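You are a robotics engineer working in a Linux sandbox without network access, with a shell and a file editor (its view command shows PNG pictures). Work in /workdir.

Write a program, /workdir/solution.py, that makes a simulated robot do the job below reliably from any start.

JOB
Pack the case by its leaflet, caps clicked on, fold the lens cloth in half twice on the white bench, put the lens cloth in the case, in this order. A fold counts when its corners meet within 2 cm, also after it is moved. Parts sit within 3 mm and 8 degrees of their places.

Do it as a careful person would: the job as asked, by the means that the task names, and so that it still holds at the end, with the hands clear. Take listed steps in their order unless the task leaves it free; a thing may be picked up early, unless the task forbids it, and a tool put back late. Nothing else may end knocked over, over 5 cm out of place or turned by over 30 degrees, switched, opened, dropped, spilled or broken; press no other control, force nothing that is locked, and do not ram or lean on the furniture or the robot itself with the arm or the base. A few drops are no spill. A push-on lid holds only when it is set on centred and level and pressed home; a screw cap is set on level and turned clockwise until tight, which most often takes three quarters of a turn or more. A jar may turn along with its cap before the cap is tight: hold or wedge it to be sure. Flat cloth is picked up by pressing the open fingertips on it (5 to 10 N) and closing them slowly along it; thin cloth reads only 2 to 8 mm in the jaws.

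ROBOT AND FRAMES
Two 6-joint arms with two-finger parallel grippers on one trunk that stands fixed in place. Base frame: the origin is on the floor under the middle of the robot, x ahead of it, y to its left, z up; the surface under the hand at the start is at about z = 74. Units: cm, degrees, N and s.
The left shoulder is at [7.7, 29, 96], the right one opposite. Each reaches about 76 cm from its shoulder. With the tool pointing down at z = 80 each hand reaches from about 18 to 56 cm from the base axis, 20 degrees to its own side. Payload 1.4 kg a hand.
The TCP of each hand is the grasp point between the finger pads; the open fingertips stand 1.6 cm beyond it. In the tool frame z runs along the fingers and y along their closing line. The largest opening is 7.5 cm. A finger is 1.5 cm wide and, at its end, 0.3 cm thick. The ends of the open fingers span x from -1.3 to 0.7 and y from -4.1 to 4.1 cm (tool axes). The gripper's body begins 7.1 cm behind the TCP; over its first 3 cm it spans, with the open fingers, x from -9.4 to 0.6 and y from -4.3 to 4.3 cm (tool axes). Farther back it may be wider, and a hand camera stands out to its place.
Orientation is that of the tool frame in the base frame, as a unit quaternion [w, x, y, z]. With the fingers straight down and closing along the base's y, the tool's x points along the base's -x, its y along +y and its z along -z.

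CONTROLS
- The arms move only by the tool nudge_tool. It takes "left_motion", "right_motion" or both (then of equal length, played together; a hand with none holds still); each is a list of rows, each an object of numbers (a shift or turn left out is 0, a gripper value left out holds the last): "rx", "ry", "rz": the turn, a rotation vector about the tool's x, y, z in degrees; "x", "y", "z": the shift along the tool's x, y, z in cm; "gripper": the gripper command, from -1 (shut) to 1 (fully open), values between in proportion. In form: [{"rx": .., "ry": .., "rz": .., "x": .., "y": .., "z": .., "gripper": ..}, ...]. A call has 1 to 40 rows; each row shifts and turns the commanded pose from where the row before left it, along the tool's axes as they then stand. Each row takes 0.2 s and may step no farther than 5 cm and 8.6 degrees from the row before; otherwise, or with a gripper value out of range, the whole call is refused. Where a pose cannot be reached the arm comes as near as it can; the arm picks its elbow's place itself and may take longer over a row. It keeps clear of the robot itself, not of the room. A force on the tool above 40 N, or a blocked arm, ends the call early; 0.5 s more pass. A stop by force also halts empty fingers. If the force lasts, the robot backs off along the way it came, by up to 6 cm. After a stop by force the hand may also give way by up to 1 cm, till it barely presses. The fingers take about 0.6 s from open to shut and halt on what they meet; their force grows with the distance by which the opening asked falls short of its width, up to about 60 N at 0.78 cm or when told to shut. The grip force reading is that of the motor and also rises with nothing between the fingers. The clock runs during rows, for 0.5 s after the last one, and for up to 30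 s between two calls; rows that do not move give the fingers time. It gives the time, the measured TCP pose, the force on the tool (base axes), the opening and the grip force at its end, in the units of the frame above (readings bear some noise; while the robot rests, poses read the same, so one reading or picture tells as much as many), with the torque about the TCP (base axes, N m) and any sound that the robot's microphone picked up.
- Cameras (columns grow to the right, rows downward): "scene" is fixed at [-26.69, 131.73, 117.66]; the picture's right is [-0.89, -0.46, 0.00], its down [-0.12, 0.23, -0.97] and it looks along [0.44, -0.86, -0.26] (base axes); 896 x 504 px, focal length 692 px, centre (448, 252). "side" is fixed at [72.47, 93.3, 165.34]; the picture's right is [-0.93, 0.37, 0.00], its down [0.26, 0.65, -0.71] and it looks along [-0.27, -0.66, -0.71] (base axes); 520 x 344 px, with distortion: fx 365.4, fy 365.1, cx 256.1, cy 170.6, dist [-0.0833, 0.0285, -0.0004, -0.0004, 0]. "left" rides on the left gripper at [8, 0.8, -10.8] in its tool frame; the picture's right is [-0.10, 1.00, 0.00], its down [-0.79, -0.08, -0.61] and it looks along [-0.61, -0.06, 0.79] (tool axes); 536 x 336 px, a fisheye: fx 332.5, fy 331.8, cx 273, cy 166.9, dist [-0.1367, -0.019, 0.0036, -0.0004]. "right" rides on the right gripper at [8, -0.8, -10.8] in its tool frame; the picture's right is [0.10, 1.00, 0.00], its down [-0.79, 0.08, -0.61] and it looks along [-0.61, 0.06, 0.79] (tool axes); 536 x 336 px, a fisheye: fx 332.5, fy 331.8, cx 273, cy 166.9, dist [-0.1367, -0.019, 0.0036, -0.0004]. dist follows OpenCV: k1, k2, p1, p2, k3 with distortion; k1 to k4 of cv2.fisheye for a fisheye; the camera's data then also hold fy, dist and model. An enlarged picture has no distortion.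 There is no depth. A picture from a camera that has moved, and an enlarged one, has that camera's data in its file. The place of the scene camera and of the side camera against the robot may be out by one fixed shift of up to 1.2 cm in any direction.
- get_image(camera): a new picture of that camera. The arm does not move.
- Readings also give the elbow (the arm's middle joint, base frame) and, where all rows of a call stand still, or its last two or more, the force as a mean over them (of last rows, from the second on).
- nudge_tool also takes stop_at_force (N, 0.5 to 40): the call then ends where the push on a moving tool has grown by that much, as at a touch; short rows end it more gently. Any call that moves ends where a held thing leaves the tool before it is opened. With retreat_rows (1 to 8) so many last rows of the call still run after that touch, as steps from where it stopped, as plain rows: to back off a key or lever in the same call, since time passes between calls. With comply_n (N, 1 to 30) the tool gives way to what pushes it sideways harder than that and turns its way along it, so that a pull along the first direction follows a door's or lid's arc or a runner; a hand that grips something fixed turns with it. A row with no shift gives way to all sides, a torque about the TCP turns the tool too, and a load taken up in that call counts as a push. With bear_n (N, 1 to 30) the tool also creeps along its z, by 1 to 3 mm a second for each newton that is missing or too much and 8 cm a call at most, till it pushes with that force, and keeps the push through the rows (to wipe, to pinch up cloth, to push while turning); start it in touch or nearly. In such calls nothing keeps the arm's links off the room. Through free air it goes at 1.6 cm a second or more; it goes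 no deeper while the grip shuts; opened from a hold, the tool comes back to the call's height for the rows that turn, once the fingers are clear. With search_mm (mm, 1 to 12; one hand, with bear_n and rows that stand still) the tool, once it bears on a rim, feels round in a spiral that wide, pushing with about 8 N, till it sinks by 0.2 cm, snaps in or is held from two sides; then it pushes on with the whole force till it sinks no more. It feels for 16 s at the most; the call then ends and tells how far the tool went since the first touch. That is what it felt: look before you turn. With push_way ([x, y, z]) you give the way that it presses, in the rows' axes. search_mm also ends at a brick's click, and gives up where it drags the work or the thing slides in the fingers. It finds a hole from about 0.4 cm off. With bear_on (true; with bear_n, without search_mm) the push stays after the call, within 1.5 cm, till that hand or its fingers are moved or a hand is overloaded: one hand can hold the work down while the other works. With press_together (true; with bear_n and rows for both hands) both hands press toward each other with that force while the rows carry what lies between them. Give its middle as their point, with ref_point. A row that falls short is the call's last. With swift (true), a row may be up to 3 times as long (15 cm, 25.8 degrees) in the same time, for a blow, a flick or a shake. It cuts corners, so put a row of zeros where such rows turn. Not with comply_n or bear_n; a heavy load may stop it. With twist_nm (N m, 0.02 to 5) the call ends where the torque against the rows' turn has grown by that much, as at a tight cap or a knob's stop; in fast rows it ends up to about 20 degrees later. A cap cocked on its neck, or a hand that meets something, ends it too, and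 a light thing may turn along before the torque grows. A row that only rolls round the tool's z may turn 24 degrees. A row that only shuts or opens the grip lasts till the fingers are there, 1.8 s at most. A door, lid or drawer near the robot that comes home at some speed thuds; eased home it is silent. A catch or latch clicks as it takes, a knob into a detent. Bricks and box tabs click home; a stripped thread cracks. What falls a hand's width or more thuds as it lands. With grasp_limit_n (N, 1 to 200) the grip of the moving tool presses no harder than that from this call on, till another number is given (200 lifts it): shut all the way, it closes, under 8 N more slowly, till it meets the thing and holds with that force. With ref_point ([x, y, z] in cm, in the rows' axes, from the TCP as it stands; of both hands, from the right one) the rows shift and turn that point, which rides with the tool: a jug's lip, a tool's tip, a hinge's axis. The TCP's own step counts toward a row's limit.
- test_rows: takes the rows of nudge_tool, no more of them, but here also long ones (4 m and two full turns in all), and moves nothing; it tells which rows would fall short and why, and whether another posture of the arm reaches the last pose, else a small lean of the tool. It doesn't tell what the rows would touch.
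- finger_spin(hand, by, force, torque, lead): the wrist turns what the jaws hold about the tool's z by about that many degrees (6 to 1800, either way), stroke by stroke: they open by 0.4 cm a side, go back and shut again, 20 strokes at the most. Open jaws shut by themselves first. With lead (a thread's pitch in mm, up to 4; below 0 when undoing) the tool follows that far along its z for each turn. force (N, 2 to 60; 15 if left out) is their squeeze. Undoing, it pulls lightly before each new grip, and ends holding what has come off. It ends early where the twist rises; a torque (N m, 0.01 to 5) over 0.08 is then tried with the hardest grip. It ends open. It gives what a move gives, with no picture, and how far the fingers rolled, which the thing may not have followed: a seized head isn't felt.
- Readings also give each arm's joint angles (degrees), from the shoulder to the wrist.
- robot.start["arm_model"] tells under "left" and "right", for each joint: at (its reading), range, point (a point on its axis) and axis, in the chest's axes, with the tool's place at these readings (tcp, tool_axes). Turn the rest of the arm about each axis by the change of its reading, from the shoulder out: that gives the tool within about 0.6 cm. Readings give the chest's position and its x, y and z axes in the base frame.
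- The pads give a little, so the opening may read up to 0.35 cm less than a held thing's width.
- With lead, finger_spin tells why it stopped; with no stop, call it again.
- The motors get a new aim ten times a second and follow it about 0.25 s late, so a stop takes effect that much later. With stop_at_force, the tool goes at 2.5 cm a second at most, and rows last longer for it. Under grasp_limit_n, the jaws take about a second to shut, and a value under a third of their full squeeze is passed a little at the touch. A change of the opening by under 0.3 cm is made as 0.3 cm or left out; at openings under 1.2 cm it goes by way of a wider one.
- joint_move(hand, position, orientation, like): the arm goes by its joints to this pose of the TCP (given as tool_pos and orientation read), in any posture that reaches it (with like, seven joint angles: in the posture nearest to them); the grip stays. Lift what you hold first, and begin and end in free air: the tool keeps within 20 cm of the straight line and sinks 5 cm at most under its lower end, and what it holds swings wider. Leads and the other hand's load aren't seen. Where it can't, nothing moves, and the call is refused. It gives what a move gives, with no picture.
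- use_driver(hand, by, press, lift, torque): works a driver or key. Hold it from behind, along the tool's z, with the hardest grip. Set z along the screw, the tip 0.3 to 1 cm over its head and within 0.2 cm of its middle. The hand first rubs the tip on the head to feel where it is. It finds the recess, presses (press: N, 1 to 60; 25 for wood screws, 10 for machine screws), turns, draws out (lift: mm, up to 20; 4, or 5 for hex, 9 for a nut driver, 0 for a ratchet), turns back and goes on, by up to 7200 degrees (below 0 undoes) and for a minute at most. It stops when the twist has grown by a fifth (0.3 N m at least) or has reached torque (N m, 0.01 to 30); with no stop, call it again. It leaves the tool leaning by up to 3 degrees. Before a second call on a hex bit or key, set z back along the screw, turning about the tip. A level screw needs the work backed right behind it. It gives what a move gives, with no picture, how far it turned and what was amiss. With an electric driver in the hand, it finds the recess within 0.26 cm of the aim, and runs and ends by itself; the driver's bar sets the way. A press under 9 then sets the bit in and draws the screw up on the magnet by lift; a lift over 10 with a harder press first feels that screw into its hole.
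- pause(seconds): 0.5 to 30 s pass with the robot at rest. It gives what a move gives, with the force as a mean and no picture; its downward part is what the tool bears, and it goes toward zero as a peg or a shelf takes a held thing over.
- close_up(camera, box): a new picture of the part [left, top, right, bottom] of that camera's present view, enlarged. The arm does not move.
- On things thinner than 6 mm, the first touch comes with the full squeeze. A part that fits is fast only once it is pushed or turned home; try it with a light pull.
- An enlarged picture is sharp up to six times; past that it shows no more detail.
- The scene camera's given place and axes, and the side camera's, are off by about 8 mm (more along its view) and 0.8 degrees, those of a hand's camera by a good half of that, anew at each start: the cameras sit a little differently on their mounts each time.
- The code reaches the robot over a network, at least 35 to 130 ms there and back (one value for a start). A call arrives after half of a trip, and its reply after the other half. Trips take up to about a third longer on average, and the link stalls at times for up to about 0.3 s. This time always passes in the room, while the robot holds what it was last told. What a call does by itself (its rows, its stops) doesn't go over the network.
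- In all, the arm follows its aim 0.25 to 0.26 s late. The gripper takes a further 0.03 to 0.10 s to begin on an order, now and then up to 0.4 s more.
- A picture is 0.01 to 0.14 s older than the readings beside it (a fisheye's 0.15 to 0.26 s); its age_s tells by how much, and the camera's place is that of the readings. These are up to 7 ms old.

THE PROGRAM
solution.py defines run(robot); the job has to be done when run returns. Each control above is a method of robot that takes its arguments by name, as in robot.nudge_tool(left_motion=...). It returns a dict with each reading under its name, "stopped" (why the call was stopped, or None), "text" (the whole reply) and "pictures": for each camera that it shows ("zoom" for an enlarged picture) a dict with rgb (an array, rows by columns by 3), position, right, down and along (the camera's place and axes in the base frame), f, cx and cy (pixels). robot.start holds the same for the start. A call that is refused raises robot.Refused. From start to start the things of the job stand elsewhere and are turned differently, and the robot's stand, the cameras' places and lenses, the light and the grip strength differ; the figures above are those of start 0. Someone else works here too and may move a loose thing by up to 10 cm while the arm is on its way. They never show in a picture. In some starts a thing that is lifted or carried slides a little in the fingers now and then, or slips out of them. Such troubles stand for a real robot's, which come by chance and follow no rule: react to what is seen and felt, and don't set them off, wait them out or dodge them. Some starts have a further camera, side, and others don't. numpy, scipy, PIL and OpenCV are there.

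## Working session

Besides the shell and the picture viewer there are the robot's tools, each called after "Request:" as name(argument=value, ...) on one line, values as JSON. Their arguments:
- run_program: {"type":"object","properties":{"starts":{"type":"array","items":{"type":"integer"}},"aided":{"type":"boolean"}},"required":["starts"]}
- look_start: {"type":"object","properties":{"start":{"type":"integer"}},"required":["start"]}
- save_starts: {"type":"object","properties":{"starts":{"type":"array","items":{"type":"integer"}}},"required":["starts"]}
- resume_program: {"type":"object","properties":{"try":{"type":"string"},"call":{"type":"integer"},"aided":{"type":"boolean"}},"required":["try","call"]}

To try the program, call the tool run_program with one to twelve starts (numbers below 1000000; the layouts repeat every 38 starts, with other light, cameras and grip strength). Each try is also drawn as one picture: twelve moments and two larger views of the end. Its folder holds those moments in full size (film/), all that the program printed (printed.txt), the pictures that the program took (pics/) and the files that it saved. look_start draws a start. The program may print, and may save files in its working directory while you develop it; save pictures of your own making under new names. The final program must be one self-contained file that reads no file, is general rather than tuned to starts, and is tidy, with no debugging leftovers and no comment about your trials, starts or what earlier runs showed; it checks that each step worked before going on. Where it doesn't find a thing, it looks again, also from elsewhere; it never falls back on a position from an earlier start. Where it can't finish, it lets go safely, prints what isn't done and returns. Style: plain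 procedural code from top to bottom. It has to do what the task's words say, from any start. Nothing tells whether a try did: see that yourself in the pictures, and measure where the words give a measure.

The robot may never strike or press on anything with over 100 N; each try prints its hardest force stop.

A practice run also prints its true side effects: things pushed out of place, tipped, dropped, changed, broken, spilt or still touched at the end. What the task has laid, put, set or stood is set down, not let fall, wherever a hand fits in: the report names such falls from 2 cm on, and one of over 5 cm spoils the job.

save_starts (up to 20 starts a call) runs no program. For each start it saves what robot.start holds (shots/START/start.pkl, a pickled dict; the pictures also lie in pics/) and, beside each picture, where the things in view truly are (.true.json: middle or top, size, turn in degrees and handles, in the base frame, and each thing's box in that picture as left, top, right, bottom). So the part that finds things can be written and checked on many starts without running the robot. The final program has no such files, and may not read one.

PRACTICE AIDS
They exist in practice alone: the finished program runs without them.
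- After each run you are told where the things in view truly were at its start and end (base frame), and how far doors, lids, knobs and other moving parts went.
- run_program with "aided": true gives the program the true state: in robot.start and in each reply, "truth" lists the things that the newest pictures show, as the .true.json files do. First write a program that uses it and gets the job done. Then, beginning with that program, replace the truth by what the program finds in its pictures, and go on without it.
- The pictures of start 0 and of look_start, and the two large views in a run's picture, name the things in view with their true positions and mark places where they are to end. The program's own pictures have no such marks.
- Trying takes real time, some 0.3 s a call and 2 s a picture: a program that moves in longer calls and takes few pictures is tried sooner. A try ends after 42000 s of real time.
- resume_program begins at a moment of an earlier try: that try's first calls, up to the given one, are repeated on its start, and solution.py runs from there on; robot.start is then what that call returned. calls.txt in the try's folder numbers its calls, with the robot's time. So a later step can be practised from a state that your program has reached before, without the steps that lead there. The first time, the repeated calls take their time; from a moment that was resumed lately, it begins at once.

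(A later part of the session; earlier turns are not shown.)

View /workdir/v/a.png

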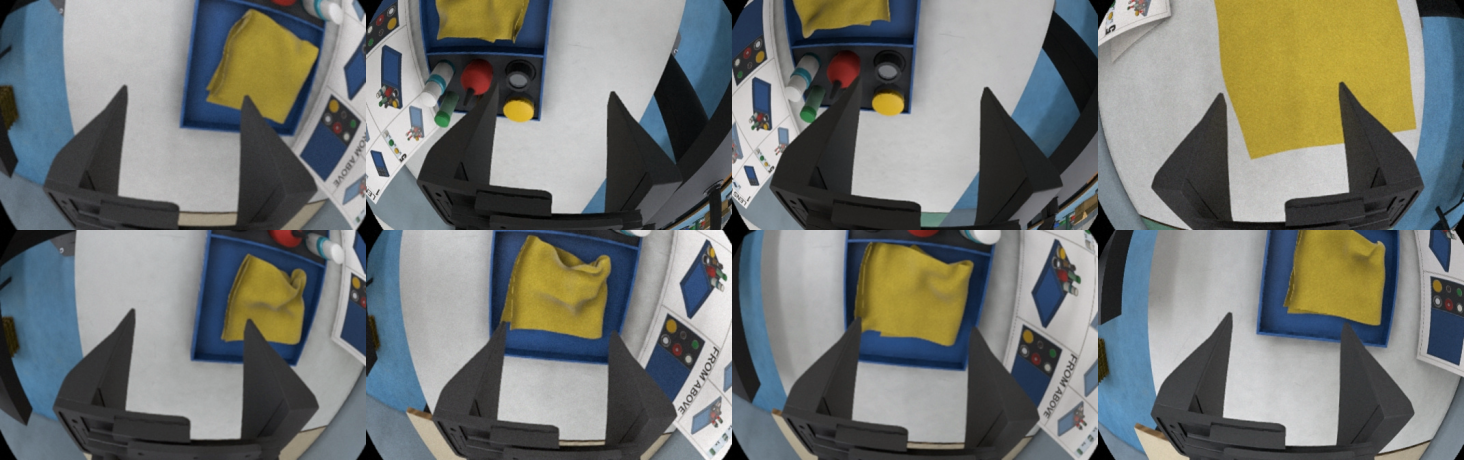

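Request:
run_program(starts=[1163,1170,1182,1183,1189,1201,1208,1220,1221,1227,1262,1300], aided=true)

```text
start 1163: the program ran to its end; ended at 278 s after 132 calls; force stops 0; side effects: none; picture: runs/092_start1163/film.png
truly, at the start (base frame, cm): polish tin middle [35.1, -39.2, 75.6], turned 99.0 degrees; eye loupe middle [44.4, -17.0, 75.8], turned 0.0 degrees; lens brush middle [43.0, -9.6, 77.8], turned -24.0 degrees; dust blower middle [37.4, -20.7, 78.6], turned -95.0 degrees; swab tube middle [32.8, -27.6, 77.5], turned -59.0 degrees; lens cleaner middle [43.8, -31.3, 78.1], turned 73.0 degrees; cleaner cap middle [41.1, 3.3, 75.3], turned -56.0 degrees; swab cap middle [33.9, 7.1, 74.7], turned -25.0 degrees; polish cap middle [33.4, -12.1, 74.6], turned 20.0 degrees; lens cloth middle [51.1, 27.5, 74.0], its own corners [[40.8, 45.5, 74.1], [33.4, 18.4, 74.1], [60.6, 10.4, 74.1], [68.1, 37.5, 74.1]], 100% lying open; white bench top [64.0, 3.5, 74.0], turned -90.0 degrees; case top [58.0, -20.9, 74.5], turned -90.0 degrees; blue case middle [58.0, -14.5, 75.2], turned -90.0 degrees
truly, at the end (base frame, cm): polish tin middle [35.1, -39.2, 75.6], turned 99.0 degrees; eye loupe middle [44.4, -17.0, 75.8], turned 0.0 degrees; lens brush middle [43.0, -9.6, 77.8], turned -24.0 degrees; dust blower middle [37.4, -20.7, 78.6], turned -95.0 degrees; swab tube middle [32.8, -27.6, 77.5], turned -59.0 degrees; lens cleaner middle [43.8, -31.3, 78.1], turned 73.0 degrees; cleaner cap middle [41.1, 3.3, 75.3], turned -56.0 degrees; swab cap middle [33.9, 7.1, 74.7], turned -25.0 degrees; polish cap middle [36.4, -3.1, 74.6], turned 21.0 degrees; lens cloth middle [43.8, 18.9, 74.4], its own corners [[51.7, 22.2, 74.1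], [51.6, 24.1, 74.1], [51.7, 24.8, 74.7], [50.3, 25.0, 74.1]], 30% lying open; white bench top [64.0, 3.5, 74.0], turned -90.0 degrees; case top [58.0, -20.9, 74.5], turned -90.0 degrees
fold 1 gap -2.8 -0.0 shear -1.9 -1.9 rel2 3.1/3.1

start 1170: the program ran to its end; ended at 287 s after 130 calls; force stops 0; side effects: none; picture: runs/092_start1170/film.png
truly, at the start (base frame, cm): polish tin middle [40.2, -47.1, 75.6], turned -83.0 degrees; eye loupe middle [38.0, -30.1, 75.8], turned 155.0 degrees; lens brush middle [36.6, -22.4, 77.8], turned -58.0 degrees; dust blower middle [31.2, -43.0, 78.6], turned -77.0 degrees; swab tube middle [24.5, -21.0, 77.5], turned 141.0 degrees; lens cleaner middle [35.9, -13.5, 78.1], turned 143.0 degrees; cleaner cap middle [41.7, -3.4, 75.3], turned -29.0 degrees; swab cap middle [30.8, -3.3, 74.7], turned 1.0 degrees; polish cap middle [30.8, -22.9, 74.6], turned -96.0 degrees; lens cloth middle [46.5, 15.8, 74.0], its own corners [[27.8, 24.5, 74.1], [37.6, -1.7, 74.1], [64.3, 7.4, 74.1], [54.6, 33.8, 74.1]], 100% lying open; white bench top [59.0, -6.5, 74.0], turned -90.0 degrees; case top [53.0, -30.9, 74.5], turned -90.0 degrees; blue case middle [53.0, -24.5, 75.2], turned -90.0 degrees
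truly, at the end (base frame, cm): polish tin middle [40.2, -47.1, 75.6], turned -83.0 degrees; eye loupe middle [38.0, -30.1, 75.8], turned 155.0 degrees; lens brush middle [36.6, -22.4, 77.8], turned -58.0 degrees; dust blower middle [31.2, -43.0, 78.6], turned -77.0 degrees; swab tube middle [24.5, -21.0, 77.5], turned 141.0 degrees; lens cleaner middle [35.9, -13.5, 78.1], turned 143.0 degrees; cleaner cap middle [41.7, -3.4, 75.3], turned -29.0 degrees; swab cap middle [30.8, -3.3, 74.7], turned 1.0 degrees; polish cap middle [30.8, -22.9, 74.6], turned -96.0 degrees; lens cloth middle [39.8, 12.6, 74.5], its own corners [[45.0, 21.5, 74.2], [44.3, 21.9, 74.5], [37.9, 9.6, 74.4], [44.6, 20.3, 74.1]], 28% lying open; white bench top [59.0, -6.5, 74.0], turned -90.0 degrees; case top [53.0, -30.9, 74.5], turned -90.0 degrees; lamp hood middle [47.5, 73.0, 76.8], turned -90.0 degrees; spot lens middle [37.5, 76.5, 74.5], turned -90.0 degrees
fold 1 gap -0.3 -0.3 shear -0.7 -0.8 rel2 13.9/13.9

start 1182: the program ran to its end; ended at 298 s after 147 calls; force stops 1, the hardest at 40 N; side effects: none; picture: runs/092_start1182/film.png
truly, at the start (base frame, cm): polish tin middle [31.2, -34.3, 75.6], turned -82.0 degrees; eye loupe middle [37.9, -22.4, 75.8], turned -93.0 degrees; lens brush middle [37.7, -28.2, 77.8], turned 51.0 degrees; dust blower middle [34.0, -43.2, 78.6], turned 106.0 degrees; swab tube middle [38.0, -8.8, 77.5], turned -84.0 degrees; lens cleaner middle [29.7, -26.4, 78.1], turned -116.0 degrees; cleaner cap middle [36.3, -3.0, 75.3], turned 171.0 degrees; swab cap middle [28.4, -4.0, 74.7], turned -64.0 degrees; polish cap middle [29.4, -19.3, 74.6], turned -78.0 degrees; lens cloth middle [47.6, 25.7, 74.0], its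 own corners [[33.2, 40.5, 74.1], [32.8, 12.4, 74.1], [61.1, 11.4, 74.1], [61.6, 39.5, 74.1]], 100% lying open; white bench top [59.0, -1.5, 74.0], turned -90.0 degrees; case top [53.0, -25.9, 74.5], turned -90.0 degrees; blue case middle [53.0, -19.5, 75.2], turned -90.0 degrees
truly, at the end (base frame, cm): polish tin middle [31.2, -34.3, 75.6], turned -82.0 degrees; eye loupe middle [37.9, -22.4, 75.8], turned -93.0 degrees; lens brush middle [37.7, -28.2, 77.8], turned 51.0 degrees; dust blower middle [34.0, -43.2, 78.6], turned 106.0 degrees; swab tube middle [38.0, -8.8, 77.5], turned -84.0 degrees; lens cleaner middle [29.7, -26.4, 78.1], turned -116.0 degrees; cleaner cap middle [36.3, -3.0, 75.3], turned 171.0 degrees; swab cap middle [28.4, -4.0, 74.7], turned -64.0 degrees; polish cap middle [29.4, -19.3, 74.6], turned -78.0 degrees; lens cloth middle [38.7, 17.3, 74.7], its own corners [[42.1, 25.5, 74.1], [43.1, 26.6, 75.1], [42.5, 26.0, 75.3], [42.2, 24.3, 74.0]], 27% lying open; white bench top [59.0, -1.5, 74.0], turned -90.0 degrees; case top [53.0, -25.9, 74.5], turned -90.0 degrees; lamp hood middle [47.5, 78.0, 76.8], turned -90.0 degrees
fold 1 gap 1.0 -0.0 shear -0.6 -0.4 rel2 2.7/2.5

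start 1183: the program ran to its end; ended at 291 s after 144 calls; force stops 0; side effects: none; picture: runs/092_start1183/film.png
truly, at the start (base frame, cm): polish tin middle [38.4, -30.8, 75.6], turned 38.0 degrees; eye loupe middle [37.1, -14.2, 75.8], turned -1.0 degrees; lens brush middle [30.1, -13.9, 77.8], turned -83.0 degrees; dust blower middle [44.8, -44.4, 78.6], turned 178.0 degrees; swab tube middle [28.4, -23.6, 77.5], turned 72.0 degrees; lens cleaner middle [37.7, -4.5, 78.1], turned 145.0 degrees; cleaner cap middle [31.8, 7.7, 75.3], turned 27.0 degrees; swab cap middle [33.0, 2.2, 74.7], turned 22.0 degrees; polish cap middle [36.9, -22.5, 74.6], turned -29.0 degrees; lens cloth middle [47.9, 27.9, 74.0], its own corners [[32.5, 41.6, 74.1], [34.2, 13.5, 74.1], [62.5, 14.7, 74.1], [60.8, 42.8, 74.1]], 100% lying open; white bench top [59.0, 3.5, 74.0], turned -90.0 degrees; case top [53.0, -20.9, 74.5], turned -90.0 degrees; blue case middle [53.0, -14.5, 75.2], turned -90.0 degrees
truly, at the end (base frame, cm): polish tin middle [38.4, -30.8, 75.6], turned 38.0 degrees; eye loupe middle [37.1, -14.2, 75.8], turned -1.0 degrees; lens brush middle [30.1, -13.9, 77.8], turned -83.0 degrees; dust blower middle [44.8, -44.4, 78.6], turned 178.0 degrees; swab tube middle [28.4, -23.6, 77.5], turned 72.0 degrees; lens cleaner middle [37.7, -4.5, 78.1], turned 145.0 degrees; cleaner cap middle [31.8, 7.7, 75.3], turned 27.0 degrees; swab cap middle [33.0, 2.2, 74.7], turned 22.0 degrees; polish cap middle [36.9, -22.5, 74.6], turned -29.0 degrees; lens cloth middle [42.8, 21.6, 74.3], its own corners [[50.3, 28.9, 74.2], [49.4, 28.4, 74.3], [48.1, 28.4, 74.7], [49.3, 27.9, 74.1]], 28% lying open; white bench top [59.0, 3.5, 74.0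], turned -90.0 degrees; case top [53.0, -20.9, 74.5], turned -90.0 degrees
fold 1 gap 0.3 -0.1 shear -0.6 -0.6 rel2 2.3/2.3

start 1189: the program ran to its end; ended at 279 s after 131 calls; force stops 0; side effects: none; picture: runs/092_start1189/film.png
truly, at the start (base frame, cm): polish tin middle [38.0, -22.0, 75.6], turned -149.0 degrees; eye loupe middle [39.4, -46.9, 75.8], turned -65.0 degrees; lens brush middle [28.4, -19.5, 77.8], turned 173.0 degrees; dust blower middle [30.0, -39.6, 78.6], turned -156.0 degrees; swab tube middle [38.0, -32.6, 77.5], turned -173.0 degrees; lens cleaner middle [34.2, -14.1, 78.1], turned 105.0 degrees; cleaner cap middle [33.0, -5.1, 75.3], turned 153.0 degrees; swab cap middle [38.8, -6.2, 74.7], turned -56.0 degrees; polish cap middle [29.2, -28.3, 74.6], turned 79.0 degrees; lens cloth middle [51.2, 20.3, 74.0], its own corners [[39.4, 37.3, 74.1], [34.4, 9.7, 74.1], [62.2, 4.1, 74.1], [67.3, 31.7, 74.1]], 100% lying open; white bench top [59.0, -6.5, 74.0], turned -90.0 degrees; case top [53.0, -30.9, 74.5], turned -90.0 degrees; blue case middle [53.0, -24.5, 75.2], turned -90.0 degrees
truly, at the end (base frame, cm): polish tin middle [34.9, -27.8, 75.6], turned -147.0 degrees; eye loupe middle [39.4, -46.9, 75.8], turned -65.0 degrees; lens brush middle [28.4, -19.5, 77.8], turned 173.0 degrees; dust blower middle [30.0, -39.6, 78.6], turned -156.0 degrees; swab tube middle [38.0, -32.6, 77.5], turned -173.0 degrees; lens cleaner middle [34.2, -14.1, 78.1], turned 105.0 degrees; cleaner cap middle [33.0, -5.1, 75.3], turned 153.0 degrees; swab cap middle [38.8, -6.2, 74.7], turned -56.0 degrees; polish cap middle [29.2, -28.3, 74.6], turned 79.0 degrees; lens cloth middle [40.0, 14.4, 74.5], its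 own corners [[45.5, 22.0, 74.2], [45.5, 21.9, 75.0], [45.3, 21.9, 75.2], [44.8, 21.6, 74.1]], 27% lying open; white bench top [59.0, -6.5, 74.0], turned -90.0 degrees; case top [53.0, -30.9, 74.5], turned -90.0 degrees; lamp hood middle [47.5, 73.0, 76.8], turned -90.0 degrees; spot lens middle [37.5, 76.5, 74.5], turned -90.0 degrees
fold 1 gap 0.2 0.0 shear -0.6 -0.6 rel2 1.2/0.8

start 1201: the program ran to its end; ended at 289 s after 130 calls; force stops 0; side effects: none; picture: runs/092_start1201/film.png
truly, at the start (base frame, cm): polish tin middle [35.1, -39.2, 75.6], turned 99.0 degrees; eye loupe middle [44.4, -17.0, 75.8], turned 0.0 degrees; lens brush middle [43.0, -9.6, 77.8], turned -24.0 degrees; dust blower middle [37.4, -20.7, 78.6], turned -95.0 degrees; swab tube middle [32.8, -27.6, 77.5], turned -59.0 degrees; lens cleaner middle [43.8, -31.3, 78.1], turned 73.0 degrees; cleaner cap middle [41.1, 3.3, 75.3], turned -56.0 degrees; swab cap middle [33.9, 7.1, 74.7], turned -25.0 degrees; polish cap middle [33.4, -12.1, 74.6], turned 20.0 degrees; lens cloth middle [51.1, 27.5, 74.0], its own corners [[40.8, 45.5, 74.1], [33.4, 18.4, 74.1], [60.6, 10.4, 74.1], [68.1, 37.5, 74.1]], 100% lying open; white bench top [64.0, 3.5, 74.0], turned -90.0 degrees; case top [58.0, -20.9, 74.5], turned -90.0 degrees; blue case middle [58.0, -14.5, 75.2], turned -90.0 degrees
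truly, at the end (base frame, cm): polish tin middle [35.1, -39.2, 75.6], turned 99.0 degrees; eye loupe middle [44.4, -17.0, 75.8], turned 0.0 degrees; lens brush middle [43.0, -9.6, 77.8], turned -24.0 degrees; dust blower middle [37.4, -20.7, 78.6], turned -95.0 degrees; swab tube middle [32.8, -27.6, 77.5], turned -59.0 degrees; lens cleaner middle [43.8, -31.3, 78.1], turned 73.0 degrees; cleaner cap middle [41.1, 3.3, 75.3], turned -56.0 degrees; swab cap middle [33.9, 7.1, 74.7], turned -25.0 degrees; polish cap middle [33.4, -12.1, 74.6], turned 20.0 degrees; lens cloth middle [44.7, 20.4, 74.4], its own corners [[51.7, 27.7, 74.1], [50.6, 28.2, 74.1], [49.2, 28.2, 74.5], [52.0, 25.7, 74.1]], 27% lying open; white bench top [64.0, 3.5, 74.0], turned -90.0 degrees; case top [58.0, -20.9, 74.5], turned -90.0 degrees
fold 1 gap 0.3 0.4 shear -0.8 -0.7 rel2 3.8/3.8

start 1208: the program ran to its end; ended at 280 s after 130 calls; force stops 0; side effects: none; picture: runs/092_start1208/film.png
truly, at the start (base frame, cm): polish tin middle [40.2, -47.1, 75.6], turned -83.0 degrees; eye loupe middle [38.0, -30.1, 75.8], turned 155.0 degrees; lens brush middle [36.6, -22.4, 77.8], turned -58.0 degrees; dust blower middle [31.2, -43.0, 78.6], turned -77.0 degrees; swab tube middle [24.5, -21.0, 77.5], turned 141.0 degrees; lens cleaner middle [35.8, -13.5, 78.1], turned 143.0 degrees; cleaner cap middle [41.7, -3.5, 75.3], turned -29.0 degrees; swab cap middle [30.8, -3.3, 74.7], turned 1.0 degrees; polish cap middle [30.8, -22.9, 74.6], turned -96.0 degrees; lens cloth middle [46.5, 15.8, 74.0], its own corners [[27.8, 24.5, 74.1], [37.6, -1.7, 74.1], [64.3, 7.4, 74.1], [54.6, 33.8, 74.1]], 100% lying open; white bench top [59.0, -6.5, 74.0], turned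 -90.0 degrees; case top [53.0, -30.9, 74.5], turned -90.0 degrees; blue case middle [53.0, -24.5, 75.2], turned -90.0 degrees
truly, at the end (base frame, cm): polish tin middle [40.2, -47.1, 75.6], turned -83.0 degrees; eye loupe middle [38.0, -30.1, 75.8], turned 155.0 degrees; lens brush middle [36.6, -22.4, 77.8], turned -58.0 degrees; dust blower middle [31.2, -43.0, 78.6], turned -77.0 degrees; swab tube middle [24.5, -21.0, 77.5], turned 141.0 degrees; lens cleaner middle [35.8, -13.5, 78.1], turned 143.0 degrees; cleaner cap middle [41.7, -3.5, 75.3], turned -29.0 degrees; swab cap middle [30.8, -3.3, 74.7], turned 1.0 degrees; polish cap middle [30.8, -22.9, 74.6], turned -96.0 degrees; lens cloth middle [40.9, 13.9, 74.5], its own corners [[45.0, 22.1, 74.2], [45.2, 22.3, 75.0], [44.4, 22.7, 75.1], [44.5, 21.5, 74.1]], 28% lying open; white bench top [59.0, -6.5, 74.0], turned -90.0 degrees; case top [53.0, -30.9, 74.5], turned -90.0 degrees; lamp hood middle [47.5, 73.0, 76.8], turned -90.0 degrees; spot lens middle [37.5, 76.5, 74.5], turned -90.0 degrees
fold 1 gap -0.2 -0.4 shear -0.6 -0.8 rel2 1.6/1.2

start 1220: the program ran to its end; ended at 257 s after 125 calls; force stops 0; side effects: none; picture: runs/092_start1220/film.png
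truly, at the start (base frame, cm): polish tin middle [31.2, -34.3, 75.6], turned -82.0 degrees; eye loupe middle [37.9, -22.4, 75.8], turned -93.0 degrees; lens brush middle [37.7, -28.2, 77.8], turned 51.0 degrees; dust blower middle [34.0, -43.2, 78.6], turned 106.0 degrees; swab tube middle [38.0, -8.8, 77.5], turned -84.0 degrees; lens cleaner middle [29.7, -26.4, 78.1], turned -116.0 degrees; cleaner cap middle [36.3, -3.0, 75.3], turned 171.0 degrees; swab cap middle [28.4, -4.0, 74.7], turned -64.0 degrees; polish cap middle [29.4, -19.3, 74.6], turned -78.0 degrees; lens cloth middle [47.6, 25.7, 74.0], its own corners [[33.2, 40.5, 74.1], [32.8, 12.4, 74.1], [61.1, 11.4, 74.1], [61.6, 39.5, 74.1]], 100% lying open; white bench top [59.0, -1.5, 74.0], turned -90.0 degrees; case top [53.0, -25.9, 74.5], turned -90.0 degrees; blue case middle [53.0, -19.5, 75.2], turned -90.0 degrees
truly, at the end (base frame, cm): polish tin middle [31.2, -34.3, 75.6], turned -82.0 degrees; eye loupe middle [37.9, -22.4, 75.8], turned -93.0 degrees; lens brush middle [37.7, -28.2, 77.8], turned 51.0 degrees; dust blower middle [34.0, -43.2, 78.6], turned 106.0 degrees; swab tube middle [38.0, -8.8, 77.5], turned -84.0 degrees; lens cleaner middle [29.7, -26.4, 78.1], turned -116.0 degrees; cleaner cap middle [36.3, -3.0, 75.3], turned 171.0 degrees; swab cap middle [28.4, -4.0, 74.7], turned -64.0 degrees; polish cap middle [29.4, -19.3, 74.6], turned -78.0 degrees; lens cloth middle [37.8, 17.9, 74.5], its own corners [[41.7, 26.0, 74.1], [40.6, 26.5, 74.1], [40.8, 26.8, 74.2], [40.2, 26.5, 74.1]], 27% lying open; white bench top [59.0, -1.5, 74.0], turned -90.0 degrees; case top [53.0, -25.9, 74.5], turned -90.0 degrees; lamp hood middle [47.5, 78.0, 76.8], turned -90.0 degrees
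fold 1 gap -1.4 0.1 shear -1.5 -1.5 rel2 1.6/1.6

start 1221: the program ran to its end; ended at 309 s after 144 calls; force stops 0; side effects: none; picture: runs/092_start1221/film.png
truly, at the start (base frame, cm): polish tin middle [38.4, -30.8, 75.6], turned 38.0 degrees; eye loupe middle [37.1, -14.2, 75.8], turned -1.0 degrees; lens brush middle [30.1, -13.9, 77.8], turned -83.0 degrees; dust blower middle [44.8, -44.4, 78.6], turned 178.0 degrees; swab tube middle [28.4, -23.6, 77.5], turned 72.0 degrees; lens cleaner middle [37.7, -4.5, 78.1], turned 145.0 degrees; cleaner cap middle [31.8, 7.7, 75.3], turned 27.0 degrees; swab cap middle [33.0, 2.2, 74.7], turned 22.0 degrees; polish cap middle [36.9, -22.5, 74.6], turned -29.0 degrees; lens cloth middle [47.9, 27.9, 74.0], its own corners [[32.5, 41.6, 74.1], [34.2, 13.5, 74.1], [62.5, 14.7, 74.1], [60.8, 42.8, 74.1]], 100% lying open; white bench top [59.0, 3.5, 74.0], turned -90.0 degrees; case top [53.0, -20.9, 74.5], turned -90.0 degrees; blue case middle [53.0, -14.5, 75.2], turned -90.0 degrees
truly, at the end (base frame, cm): polish tin middle [38.4, -30.8, 75.6], turned 38.0 degrees; eye loupe middle [37.1, -14.2, 75.8], turned -1.0 degrees; lens brush middle [30.1, -13.9, 77.8], turned -83.0 degrees; dust blower middle [44.8, -44.4, 78.6], turned 178.0 degrees; swab tube middle [28.4, -23.6, 77.5], turned 72.0 degrees; lens cleaner middle [37.7, -4.5, 78.1], turned 145.0 degrees; cleaner cap middle [31.8, 7.7, 75.3], turned 27.0 degrees; swab cap middle [33.0, 2.2, 74.7], turned 22.0 degrees; polish cap middle [36.9, -22.5, 74.6], turned -29.0 degrees; lens cloth middle [42.5, 19.4, 74.4], its own corners [[49.1, 26.9, 74.1], [48.7, 26.9, 74.3], [47.3, 26.5, 74.9], [49.6, 24.8, 74.1]],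 26% lying open; white bench top [59.0, 3.5, 74.0], turned -90.0 degrees; case top [53.0, -20.9, 74.5], turned -90.0 degrees
fold 1 gap -0.1 -0.2 shear -0.5 -0.5 rel2 3.0/2.9

start 1227: the program ran to its end; ended at 281 s after 130 calls; force stops 0; side effects: none; picture: runs/092_start1227/film.png
truly, at the start (base frame, cm): polish tin middle [38.0, -22.0, 75.6], turned -149.0 degrees; eye loupe middle [39.4, -46.9, 75.8], turned -65.0 degrees; lens brush middle [28.4, -19.5, 77.8], turned 173.0 degrees; dust blower middle [30.0, -39.6, 78.6], turned -156.0 degrees; swab tube middle [38.0, -32.6, 77.5], turned -173.0 degrees; lens cleaner middle [34.2, -14.1, 78.1], turned 105.0 degrees; cleaner cap middle [33.0, -5.1, 75.3], turned 153.0 degrees; swab cap middle [38.8, -6.2, 74.7], turned -56.0 degrees; polish cap middle [29.2, -28.3, 74.6], turned 79.0 degrees; lens cloth middle [51.2, 20.3, 74.0], its own corners [[39.4, 37.3, 74.1], [34.4, 9.7, 74.1], [62.2, 4.1, 74.1], [67.3, 31.7, 74.1]], 100% lying open; white bench top [59.0, -6.5, 74.0], turned -90.0 degrees; case top [53.0, -30.9, 74.5], turned -90.0 degrees; blue case middle [53.0, -24.5, 75.2], turned -90.0 degrees
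truly, at the end (base frame, cm): polish tin middle [38.0, -22.0, 75.6], turned -149.0 degrees; eye loupe middle [39.4, -46.9, 75.8], turned -65.0 degrees; lens brush middle [28.4, -19.5, 77.8], turned 173.0 degrees; dust blower middle [30.0, -39.6, 78.6], turned -156.0 degrees; swab tube middle [38.0, -32.6, 77.5], turned -173.0 degrees; lens cleaner middle [34.2, -14.1, 78.1], turned 105.0 degrees; cleaner cap middle [33.0, -5.1, 75.3], turned 153.0 degrees; swab cap middle [38.8, -6.2, 74.7], turned -56.0 degrees; polish cap middle [29.2, -28.3, 74.6], turned 79.0 degrees; lens cloth middle [41.9, 15.0, 74.4], its own corners [[48.9, 21.3, 74.1], [49.6, 21.3, 74.3], [48.7, 20.3, 75.6], [47.8, 20.6, 74.1]], 27% lying open; white bench top [59.0, -6.5, 74.0], turned -90.0 degrees; case top [53.0, -30.9, 74.5], turned -90.0 degrees; lamp hood middle [47.5, 73.0, 76.8], turned -90.0 degrees; spot lens middle [37.5, 76.5, 74.5], turned -90.0 degrees
fold 1 gap 0.4 0.6 shear -0.8 -0.8 rel2 1.9/1.9

start 1262: the program ran to its end; ended at 316 s after 151 calls; force stops 0; side effects: none; picture: runs/092_start1262/film.png
truly, at the start (base frame, cm): polish tin middle [41.2, -10.8, 75.6], turned -3.0 degrees; eye loupe middle [34.8, -17.7, 75.8], turned 104.0 degrees; lens brush middle [42.3, -1.6, 77.8], turned 65.0 degrees; dust blower middle [47.3, -39.2, 78.6], turned 63.0 degrees; swab tube middle [33.3, -25.2, 77.5], turned -130.0 degrees; lens cleaner middle [42.4, -24.7, 78.1], turned -38.0 degrees; cleaner cap middle [41.7, 9.1, 75.3], turned -91.0 degrees; swab cap middle [32.6, 3.0, 74.7], turned 162.0 degrees; polish cap middle [43.9, -18.2, 74.6], turned 85.0 degrees; lens cloth middle [54.9, 33.3, 74.0], its own corners [[37.9, 45.0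, 74.1], [43.0, 17.3, 74.1], [71.0, 22.0, 74.1], [65.9, 49.7, 74.1]], 100% lying open; white bench top [64.0, 8.5, 74.0], turned -90.0 degrees; case top [58.0, -15.9, 74.5], turned -90.0 degrees; blue case middle [58.0, -9.5, 75.2], turned -90.0 degrees
truly, at the end (base frame, cm): polish tin middle [41.1, -10.8, 75.6], turned -3.0 degrees; eye loupe middle [34.8, -17.7, 75.8], turned 104.0 degrees; lens brush middle [51.4, -1.7, 75.1], turned 28.0 degrees; dust blower middle [47.3, -39.2, 78.6], turned 63.0 degrees; swab tube middle [33.3, -25.2, 77.5], turned -130.0 degrees; lens cleaner middle [42.4, -24.7, 78.1], turned -38.0 degrees; cleaner cap middle [41.7, 9.1, 75.3], turned -91.0 degrees; swab cap middle [32.6, 3.0, 74.7], turned 162.0 degrees; polish cap middle [43.9, -18.2, 74.6], turned 85.0 degrees; lens cloth middle [41.4, 26.3, 74.4], its own corners [[47.2, 33.5, 74.1], [46.7, 34.2, 75.7], [45.8, 34.2, 75.5], [46.2, 32.7, 74.0]], 28% lying open; white bench top [64.0, 8.5, 74.0], turned -90.0 degrees; case top [67.2, -23.9, 74.5], turned -83.0 degrees
fold 1 gap -0.3 0.0 shear -0.9 -0.9 rel2 2.3/1.6

start 1300: the program ran to its end; ended at 305 s after 138 calls; force stops 0; side effects: none; picture: runs/092_start1300/film.png
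truly, at the start (base frame, cm): polish tin middle [41.1, -10.8, 75.6], turned -3.0 degrees; eye loupe middle [34.8, -17.7, 75.8], turned 104.0 degrees; lens brush middle [42.3, -1.6, 77.8], turned 65.0 degrees; dust blower middle [47.3, -39.2, 78.6], turned 63.0 degrees; swab tube middle [33.3, -25.3, 77.5], turned -130.0 degrees; lens cleaner middle [42.4, -24.7, 78.1], turned -38.0 degrees; cleaner cap middle [41.7, 9.1, 75.3], turned -91.0 degrees; swab cap middle [32.6, 3.0, 74.7], turned 162.0 degrees; polish cap middle [43.9, -18.2, 74.6], turned 85.0 degrees; lens cloth middle [54.9, 33.3, 74.0], its own corners [[37.9, 45.0, 74.1], [43.1, 17.3, 74.1], [71.0, 22.0, 74.1], [65.9, 49.7, 74.1]], 100% lying open; white bench top [64.0, 8.5, 74.0], turned -90.0 degrees; case top [58.0, -15.9, 74.5], turned -90.0 degrees; blue case middle [58.0, -9.5, 75.2], turned -90.0 degrees
truly, at the end (base frame, cm): polish tin middle [41.1, -10.8, 75.6], turned -3.0 degrees; eye loupe middle [34.8, -17.7, 75.8], turned 104.0 degrees; lens brush middle [42.3, -1.6, 77.8], turned 65.0 degrees; dust blower middle [47.3, -39.2, 78.6], turned 63.0 degrees; swab tube middle [33.3, -25.3, 77.5], turned -130.0 degrees; lens cleaner middle [42.4, -24.7, 78.1], turned -38.0 degrees; cleaner cap middle [41.7, 9.1, 75.3], turned -91.0 degrees; swab cap middle [32.6, 3.0, 74.7], turned 162.0 degrees; polish cap middle [43.9, -18.2, 74.6], turned 85.0 degrees; lens cloth middle [39.8, 23.2, 74.4], its own corners [[47.2, 30.9, 74.2], [46.4, 30.9, 74.7], [38.2, 20.5, 74.3], [46.2, 29.9, 74.1]], 28% lying open; white bench top [64.0, 8.5, 74.0], turned -90.0 degrees; case top [58.0, -15.9, 74.5], turned -90.0 degrees
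fold 1 gap 0.2 -0.2 shear -0.5 -0.5 rel2 13.8/13.8
```

```bash
cd /workdir; python3 dev/stg.py 092; cd dev; python3 f1.py 092 | ./sq 200; grep -H -E "behind|again|TROUBLE|  !|MOVED" ../runs/092*/log.txt | grep -v "behind 0.0$" | sed 's/.*start//' | cut -c1-150
```

```text
092:1163 |st +1.8 -2.8 n -.0 |sh +1.7 -2.5 z 1.5 0.1 w 0.22 0.22 |wa +1.9 -2.5 |rel 03 +1.9 -2.5 12 +.0 -.7 P +.4 +.9 z 0.1 0.7 = 3.1
092:1170 |st +.7 -.3 n -.3 |sh +.5 -.1 z 1.5 0.2 w 0.88 0.41 |wa +.6 +.9 |rel 03 +.6 +1.1 12 +8.0 +11.3 P -4.3 -4.6 z 0.5 0.4 = 13.9
092:1182 |st +.6 +1.0 n -.0 |sh +.4 +1.1 z 0.5 0.1 w 0.24 0.17 |wa +.2 +1.1 |rel 03 +.2 +1.2 12 +.7 +.4 P +1.0 +1.2 z 1.1 1.3 = 2.7
092:1183 |st +.7 +.3 n -.1 |sh +.5 +.6 z 2.0 1.4 w 0.16 0.20 |wa +.6 +1.1 |rel 03 +.7 +1.2 12 +1.3 +.2 P -1.0 -.2 z 0.3 0.7 = 2.3
092:1189 |st +.6 +.2 n +.0 |sh +.3 +.3 z 0.4 0.1 w 0.24 0.27 |wa +.4 +.4 |rel 03 +.7 +.3 12 +.2 -.1 P +.2 +.1 z 1.0 1.2 = 1.2
092:1201 |st +.8 +.3 n +.4 |sh -.3 +2.1 z 1.7 1.3 w 0.17 0.25 |wa -.6 +1.9 |rel 03 -.7 +1.9 12 +1.4 +.3 P -2.3 +1.1 z 0.1 0.5 = 3.8
092:1208 |st +.6 -.2 n -.4 |sh +.4 +.2 z 0.5 0.1 w 0.29 0.25 |wa +.2 +.5 |rel 03 +.6 +.5 12 +.7 -.5 P +.2 +.7 z 1.0 1.1 = 1.6
092:1220 |st +1.5 -1.4 n +.1 |sh +1.3 -1.2 z 1.6 1.2 w 0.20 0.48 |wa +1.4 -1.1 |rel 03 +1.3 -.9 12 -.3 -.2 P -.2 +.4 z 0.1 0.2 = 1.6
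092:1221 |st +.5 -.1 n -.2 |sh -.7 +2.0 z 0.7 0.2 w 0.18 0.26 |wa -.7 +1.9 |rel 03 -.9 +2.0 12 +1.3 +.7 P -1.5 +.5 z 0.3 0.9 = 3.0
092:1227 |st +.8 +.4 n +.6 |sh +1.0 +.6 z 2.7 0.1 w 0.23 0.23 |wa +.8 +.8 |rel 03 +.9 +.9 12 +.7 +1.2 P +.8 -.1 z 0.3 1.6 = 1.9
092:1262 |st +.9 -.2 n +.0 |sh +.4 +.6 z 0.9 0.9 w 0.62 0.52 |wa +.3 +.7 |rel 03 +1.0 +.8 12 +1.0 +.0 P -.4 +1.1 z 1.7 1.5 = 2.3
092:1300 |st +.5 +.2 n -.2 |sh +.4 +.3 z 1.0 0.1 w 0.85 0.25 |wa +1.0 +.9 |rel 03 +1.0 +1.0 12 +7.9 +10.7 P -4.2 -4.8 z 0.7 0.3 = 13.8
092:1163 pitch 14 34 in 2.9 -.1 off -1.8 .2 L [1.8 -1.4] R [1.1 -1.8] w .32 .18 .18 .18 | -2.8 -.0 -1.9 -1.9
092:1170 pitch 5 34 in 1.4 .4 off -1.1 .4 L [1.6 -2.1] R [1.6 -1.8] w .17 .17 .17 .17 | -.3 -.3 -.7 -.8
092:1182 pitch 14 35 in 1.9 .9 off -1.4 -.3 L [3.2 -1.8] R [1.2 -1.7] w .17 .17 .14 .17 | 1.0 -.0 -.6 -.4
092:1183 pitch 14 35 in 1.2 1.0 off -.8 .1 L [1.3 -2.5] R [1.2 -2.2] w .2 .2 .2 .2 | .3 -.1 -.6 -.6
092:1189 pitch 14 34 in 1.1 1.6 off .2 .2 L [.9 -2.6] R [1.2 -1.8] w .19 .19 .19 .19 | .2 .0 -.6 -.6
092:1201 pitch 14 35 in 2.6 -.0 off -1.6 .2 L [.8 -2.6] R [1.3 -1.7] w .2 .17 .17 .17 | .3 .4 -.8 -.7
092:1208 pitch 5 35 in 1.5 .6 off -.9 .5 L [1.8 -1.9] R [1.5 -2.] w .18 .18 .14 .18 | -.2 -.4 -.6 -.8
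092:1220 pitch 14 35 in 1.9 1.1 off -1.2 -.2 L [3.2 -1.9] R [1.1 -1.8] w .18 .18 .18 .18 | -1.4 .1 -1.5 -1.5
092:1221 pitch 14 24 in 1.2 1.2 off -.3 .3 L [1.7 -2.] R [1.4 -2.] w .18 .18 .18 .18 | -.1 -.2 -.5 -.5
092:1227 pitch 14 34 in .8 2.0 off .2 .3 L [1.1 -2.8] R [1.2 -2.3] w .17 .17 .17 .17 | .4 .6 -.8 -.8
092:1262 pitch 14 36 in 1.9 .8 off -1.0 .6 L [1.2 -2.8] R [3.2 -2.4] w .18 .21 .18 .21 | -.3 .0 -.9 -.9
092:1300 pitch 14 34 in 1.5 1.3 off -.9 -.3 L [1. -2.4] R [.9 -2.2] w .17 .17 .17 .17 | .2 -.2 -.5 -.5
1163/log.txt:  MOVED 79 tin cap [ 33.4 -12.1  74.6] [36.4 -3.1 74.6] 0 send follow
1170/log.txt:aim behind 0.31
1182/log.txt:   ! 87 stopped in row 3 (left hand): the force on the tool passed its limit at 40 N (the readings are from after the stop); the commande
1183/log.txt:   ! 81 None right hand out of reach, approached as far as the arm can: row 5 (row 5: the arm would meet the other arm; short by 0.5 cm a
1183/log.txt:   ! 83 None left hand out of reach, approached as far as the arm can: row 1 (row 1: the arm would meet the other arm; short by 0.5 cm an
1183/log.txt:   ! 85 None right hand out of reach, approached as far as the arm can: row 1 (row 1: the arm would meet the other arm; short by 4.0 cm a
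1189/log.txt:  MOVED 44 tin [ 38.  -22.   75.6] [ 34.9 -27.8  75.6] 0 send follow
1221/log.txt:   ! 84 None left hand out of reach, approached as far as the arm can: row 4 (row 4: the arm would meet the other arm; short by 3.1 cm an
1221/log.txt:   ! 86 None right hand out of reach, approached as far as the arm can: row 1 (row 1: the arm would meet the other arm; short by 1.9 cm a
1262/log.txt:   ! 131 stopped in row 34 (right hand): the arm was blocked; the commanded pose is now the measured one stopped in row 34 (right hand): 
1262/log.txt:  MOVED 131 brush [42.3 -1.6 77.8] [51.4 -1.7 75.1] 89 send follow
1262/log.txt:  MOVED 131 case [58.  -9.5 75.2] [ 66.4 -17.6  75.2] 0 send follow
1262/log.txt:  TROUBLE <run_path>.Trouble: the right hand met something on its way
```

```bash
cd /workdir; for s in 1170 1300 1201 1221 1183; do echo == $s; sed -n '/STAGE STRIP/,/^rel2/p' runs/092_start$s/log.txt | grep -v -E "^cost|^pair|aim far|STAGE|opened2|nipped2" | dev/sq 170 | awk -v s=$s '(s!=1170&&s!=1300)||NR<9'; done
```

```text
== 1170
strip u [28.8 .8 . 28.1] v [-.3 -.3 . -.] z [.2 .2 .1 .1] max 28.8 w 7.51 7.45 [15.2 -4.4 16.4] 77
aim right [31.93 3.71] [32.05 3.63]
aim left [29.94 17.92] [30.13 17.65]
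landed2 u [28.8 .8 . 28.1] v [-.3 -.3 . -.] z [.2 .2 .1 .1] max 28.8 w 4.69 4.62 [1.3 -1.7 -.2] 90
shut2 u [28.4 3. 2.4 27.9] v [-.2 -.5 -.3 -.1] z [.2 1.5 .2 .1] max 26.0 w .88 .41 [3. -1.8 -.2] 93
aim behind .31
lifted2 u [28.4 3.5 .7 27.9] v [-.2 -.6 -1.3 -.1] z [.2 5.5 .1 .1] max 27.7 w .88 .41 [3.8 -1.8 3.8] 95
way2 u [15.1 -.8 -3.5 14.5] v [1.6 -.5 -11.2 .7] z [.2 12. 2.1 .1] max 22.7 w .88 .41 [-.4 -1.8 10.3] 97
== 1300
strip u [28.7 .5 . 28.2] v [. -.2 . -.2] z [.2 .2 .1 .1] max 28.7 w 7.5 7.46 [15.4 -1.7 16.6] 85
aim right [31.15 16.25] [31.25 16.2]
aim left [31.55 30.71] [31.44 30.32]
landed2 u [28.7 .5 . 28.2] v [. -.2 . -.2] z [.2 .2 .1 .1] max 28.7 w 4.69 4.65 [.8 -1.5 -.1] 98
shut2 u [28.2 2.7 2.5 27.8] v [. -.4 -.3 -.3] z [.2 1. .1 .1] max 25.7 w .85 .25 [2.7 -1.5 -.1] 101
aim behind .0
lifted2 u [28.2 3.7 3.7 27.8] v [. -.6 -.2 -.3] z [.2 4.7 4.1 .1] max 24.9 w .81 .25 [3.5 -1.6 4.] 103
way2 u [15.4 -.5 -4.3 14.4] v [1.4 -.9 -10.9 .5] z [.2 11.2 2.6 .1] max 23.3 w .81 .25 [-.6 -1.9 10.5] 105
== 1201
strip u [28.9 .7 . 28.1] v [.3 .4 . .] z [.1 .1 .1 .1] max 28.9 w 7.5 7.5 [13.1 -2.7 16.2] 74
aim right [32.1 12.78] [32.59 13.86]
aim left [35.13 26.97] [34.64 26.82]
landed2 u [28.9 .7 . 28.1] v [.3 .4 . .] z [.1 .1 .1 .1] max 28.9 w 4.7 4.7 [. -1.8 -.7] 90
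shut2 u [27.5 2.7 2.8 27.8] v [2.2 -.3 -1.4 .1] z [.1 1.7 1.3 .1] max 25.1 w .17 .25 [2. -2.1 -.5] 93
aim behind .0
lifted2 u [27.4 3.6 3.6 27.8] v [2.1 -.2 -1.4 .2] z [.1 5.5 5.1 .1] max 24.8 w .17 .25 [2.8 -2.1 3.4] 95
way2 u [14.3 -.8 -.8 14.9] v [3.6 -.6 -1.6 1.7] z [.1 12.6 12.1 .1] max 20.2 w .17 .25 [-1.4 -2.4 10.3] 97
laid2 u [15.5 11.8 11.9 15.8] v [3.6 3.1 2.1 1.6] z [.1 3.1 2.7 .1] max 5.2 w .17 .28 [11.2 1.5 .8] 105
stroked2 u [15.6 14.3 13.3 16.2] v [4.6 4.7 4.4 2.7] z [.1 .1 .3 .1] max 3.4 w 3.4 3.4 [15.6 1.7 -.2] 107
stroked2 u [15.6 14.3 13.3 16.2] v [4.5 4.7 4.1 2.7] z [.1 .1 .3 .1] max 3.2 w 3.4 3.4 [15.5 1.7 2.1] 108
borne2 u [15.5 14.2 13.2 16.2] v [4.6 4.7 4.2 2.7] z [.1 .2 .3 .] max 3.4 w 3.4 3.4 [11.8 1.7 -.6] 112
rel2 u [15.6 14.4 13. 16.3] v [4.6 4.9 4.6 2.7] z [.1 .1 .5 .1] max 3.8 w 3.35 3.4 [11.9 1.5 6.9] 116
== 1221
strip u [28.6 .5 . 28.1] v [-.2 -.2 . -.1] z [.2 .2 .1 .1] max 28.6 w 7.5 7.5 [14. -1.9 16.2] 91
aim right [31.75 14.95] [31.47 14.6]
aim left [34.6 29.35] [34.36 29.19]
landed2 u [28.6 .5 . 28.1] v [-.2 -.2 . -.1] z [.2 .2 .1 .1] max 28.6 w 4.69 4.69 [.7 -.8 -.5] 104
shut2 u [27.1 2.9 2.9 27.8] v [1.9 -.7 -.4 -.1] z [.1 .7 .2 .1] max 24.9 w .18 .26 [2.7 -1.2 -.4] 107
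aim behind .0
lifted2 u [27.1 3.7 3.7 27.8] v [1.9 -.7 -.4 -.1] z [.1 4.6 4. .1] max 24.5 w .18 .26 [3.5 -1.2 3.5] 109
way2 u [14.3 -.4 -.3 15.] v [1.8 -1.1 -.8 -.1] z [.1 11.7 11.1 .1] max 19.3 w .18 .26 [-.5 -1.5 10.6] 111
laid2 u [14.4 11.1 11.1 15.1] v [1.7 .6 .9 -.2] z [.1 1.6 1.1 .1] max 4.3 w .18 .26 [11.1 .1 .6] 119
stroked2 u [14.3 14.3 12.6 15.2] v [1.9 1.8 1.3 .1] z [.1 .3 .6 .] max 2.9 w 3.42 3.39 [16.2 .4 -.2] 121
stroked2 u [14.3 14.1 12.5 15.2] v [2. 1.8 1.3 .1] z [.1 .5 .7 .1] max 3.0 w 3.42 3.39 [15.7 .2 2.1] 122
borne2 u [14.3 14.2 12.6 15.2] v [2. 1.8 1.3 .1] z [.1 .4 .9 .] max 3.0 w 3.42 3.39 [11.8 . -.4] 126
rel2 u [14.4 14. 12.7 15.3] v [2. 1.9 1.2 .] z [.1 .3 .9 .1] max 3.0 w 3.39 3.39 [12.1 -. 6.7] 130
== 1183
strip u [28.8 .6 . 28.1] v [.1 -.1 . -.2] z [.2 .2 .1 .1] max 28.8 w 7.49 7.49 [14.4 -1.8 16.3] 90
aim right [31.55 14.89] [31.19 14.6]
aim left [34.32 29.15] [33.96 28.92]
landed2 u [28.8 .6 . 28.1] v [.1 -.1 . -.2] z [.2 .2 .1 .1] max 28.8 w 4.68 4.68 [.7 -.9 -.3] 103
shut2 u [28.2 3. 2.9 27.7] v [.4 -1.9 -1.6 -.2] z [.2 2. 1.4 .1] max 25.4 w .16 .2 [2.5 -1.4 -.3] 106
aim behind .0
lifted2 u [28.1 3.7 3.6 27.7] v [.4 -2. -1.7 -.2] z [.2 6. 5.3 .1] max 25.2 w .16 .2 [3.2 -1.5 3.7] 108
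way2 u [14.9 -.7 -.7 14.3] v [3.7 -2.3 -1.9 2.6] z [.2 12.5 11.9 .1] max 20.7 w .16 .2 [-1.1 -1.7 10.2] 110
laid2 u [15.4 11.8 11.8 14.6] v [3.7 1.6 1.9 2.6] z [.2 3.1 2.5 .1] max 5.0 w .16 .2 [11.4 2.2 .8] 118
stroked2 u [15.5 14.7 13.6 14.7] v [4.1 3.4 3.1 2.9] z [.2 .3 .4 .] max 2.2 w 3.35 3.35 [15.7 2.2 -.3] 120
stroked2 u [15.5 14.7 13.6 14.7] v [4.1 3.5 3.2 2.9] z [.2 .3 .6 .1] max 2.1 w 3.35 3.35 [15.6 2.2 2.2] 121
borne2 u [15.5 14.6 13.5 14.7] v [4.1 3.4 3.3 3.] z [.2 .4 .7 .] max 2.2 w 3.35 3.35 [12.1 2.1 -.3] 125
rel2 u [15.4 14.7 13.4 14.7] v [4.3 3.6 3.4 3.1] z [.2 .3 .7 .1] max 2.3 w 3.39 3.35 [12.2 2. 6.8] 129
```

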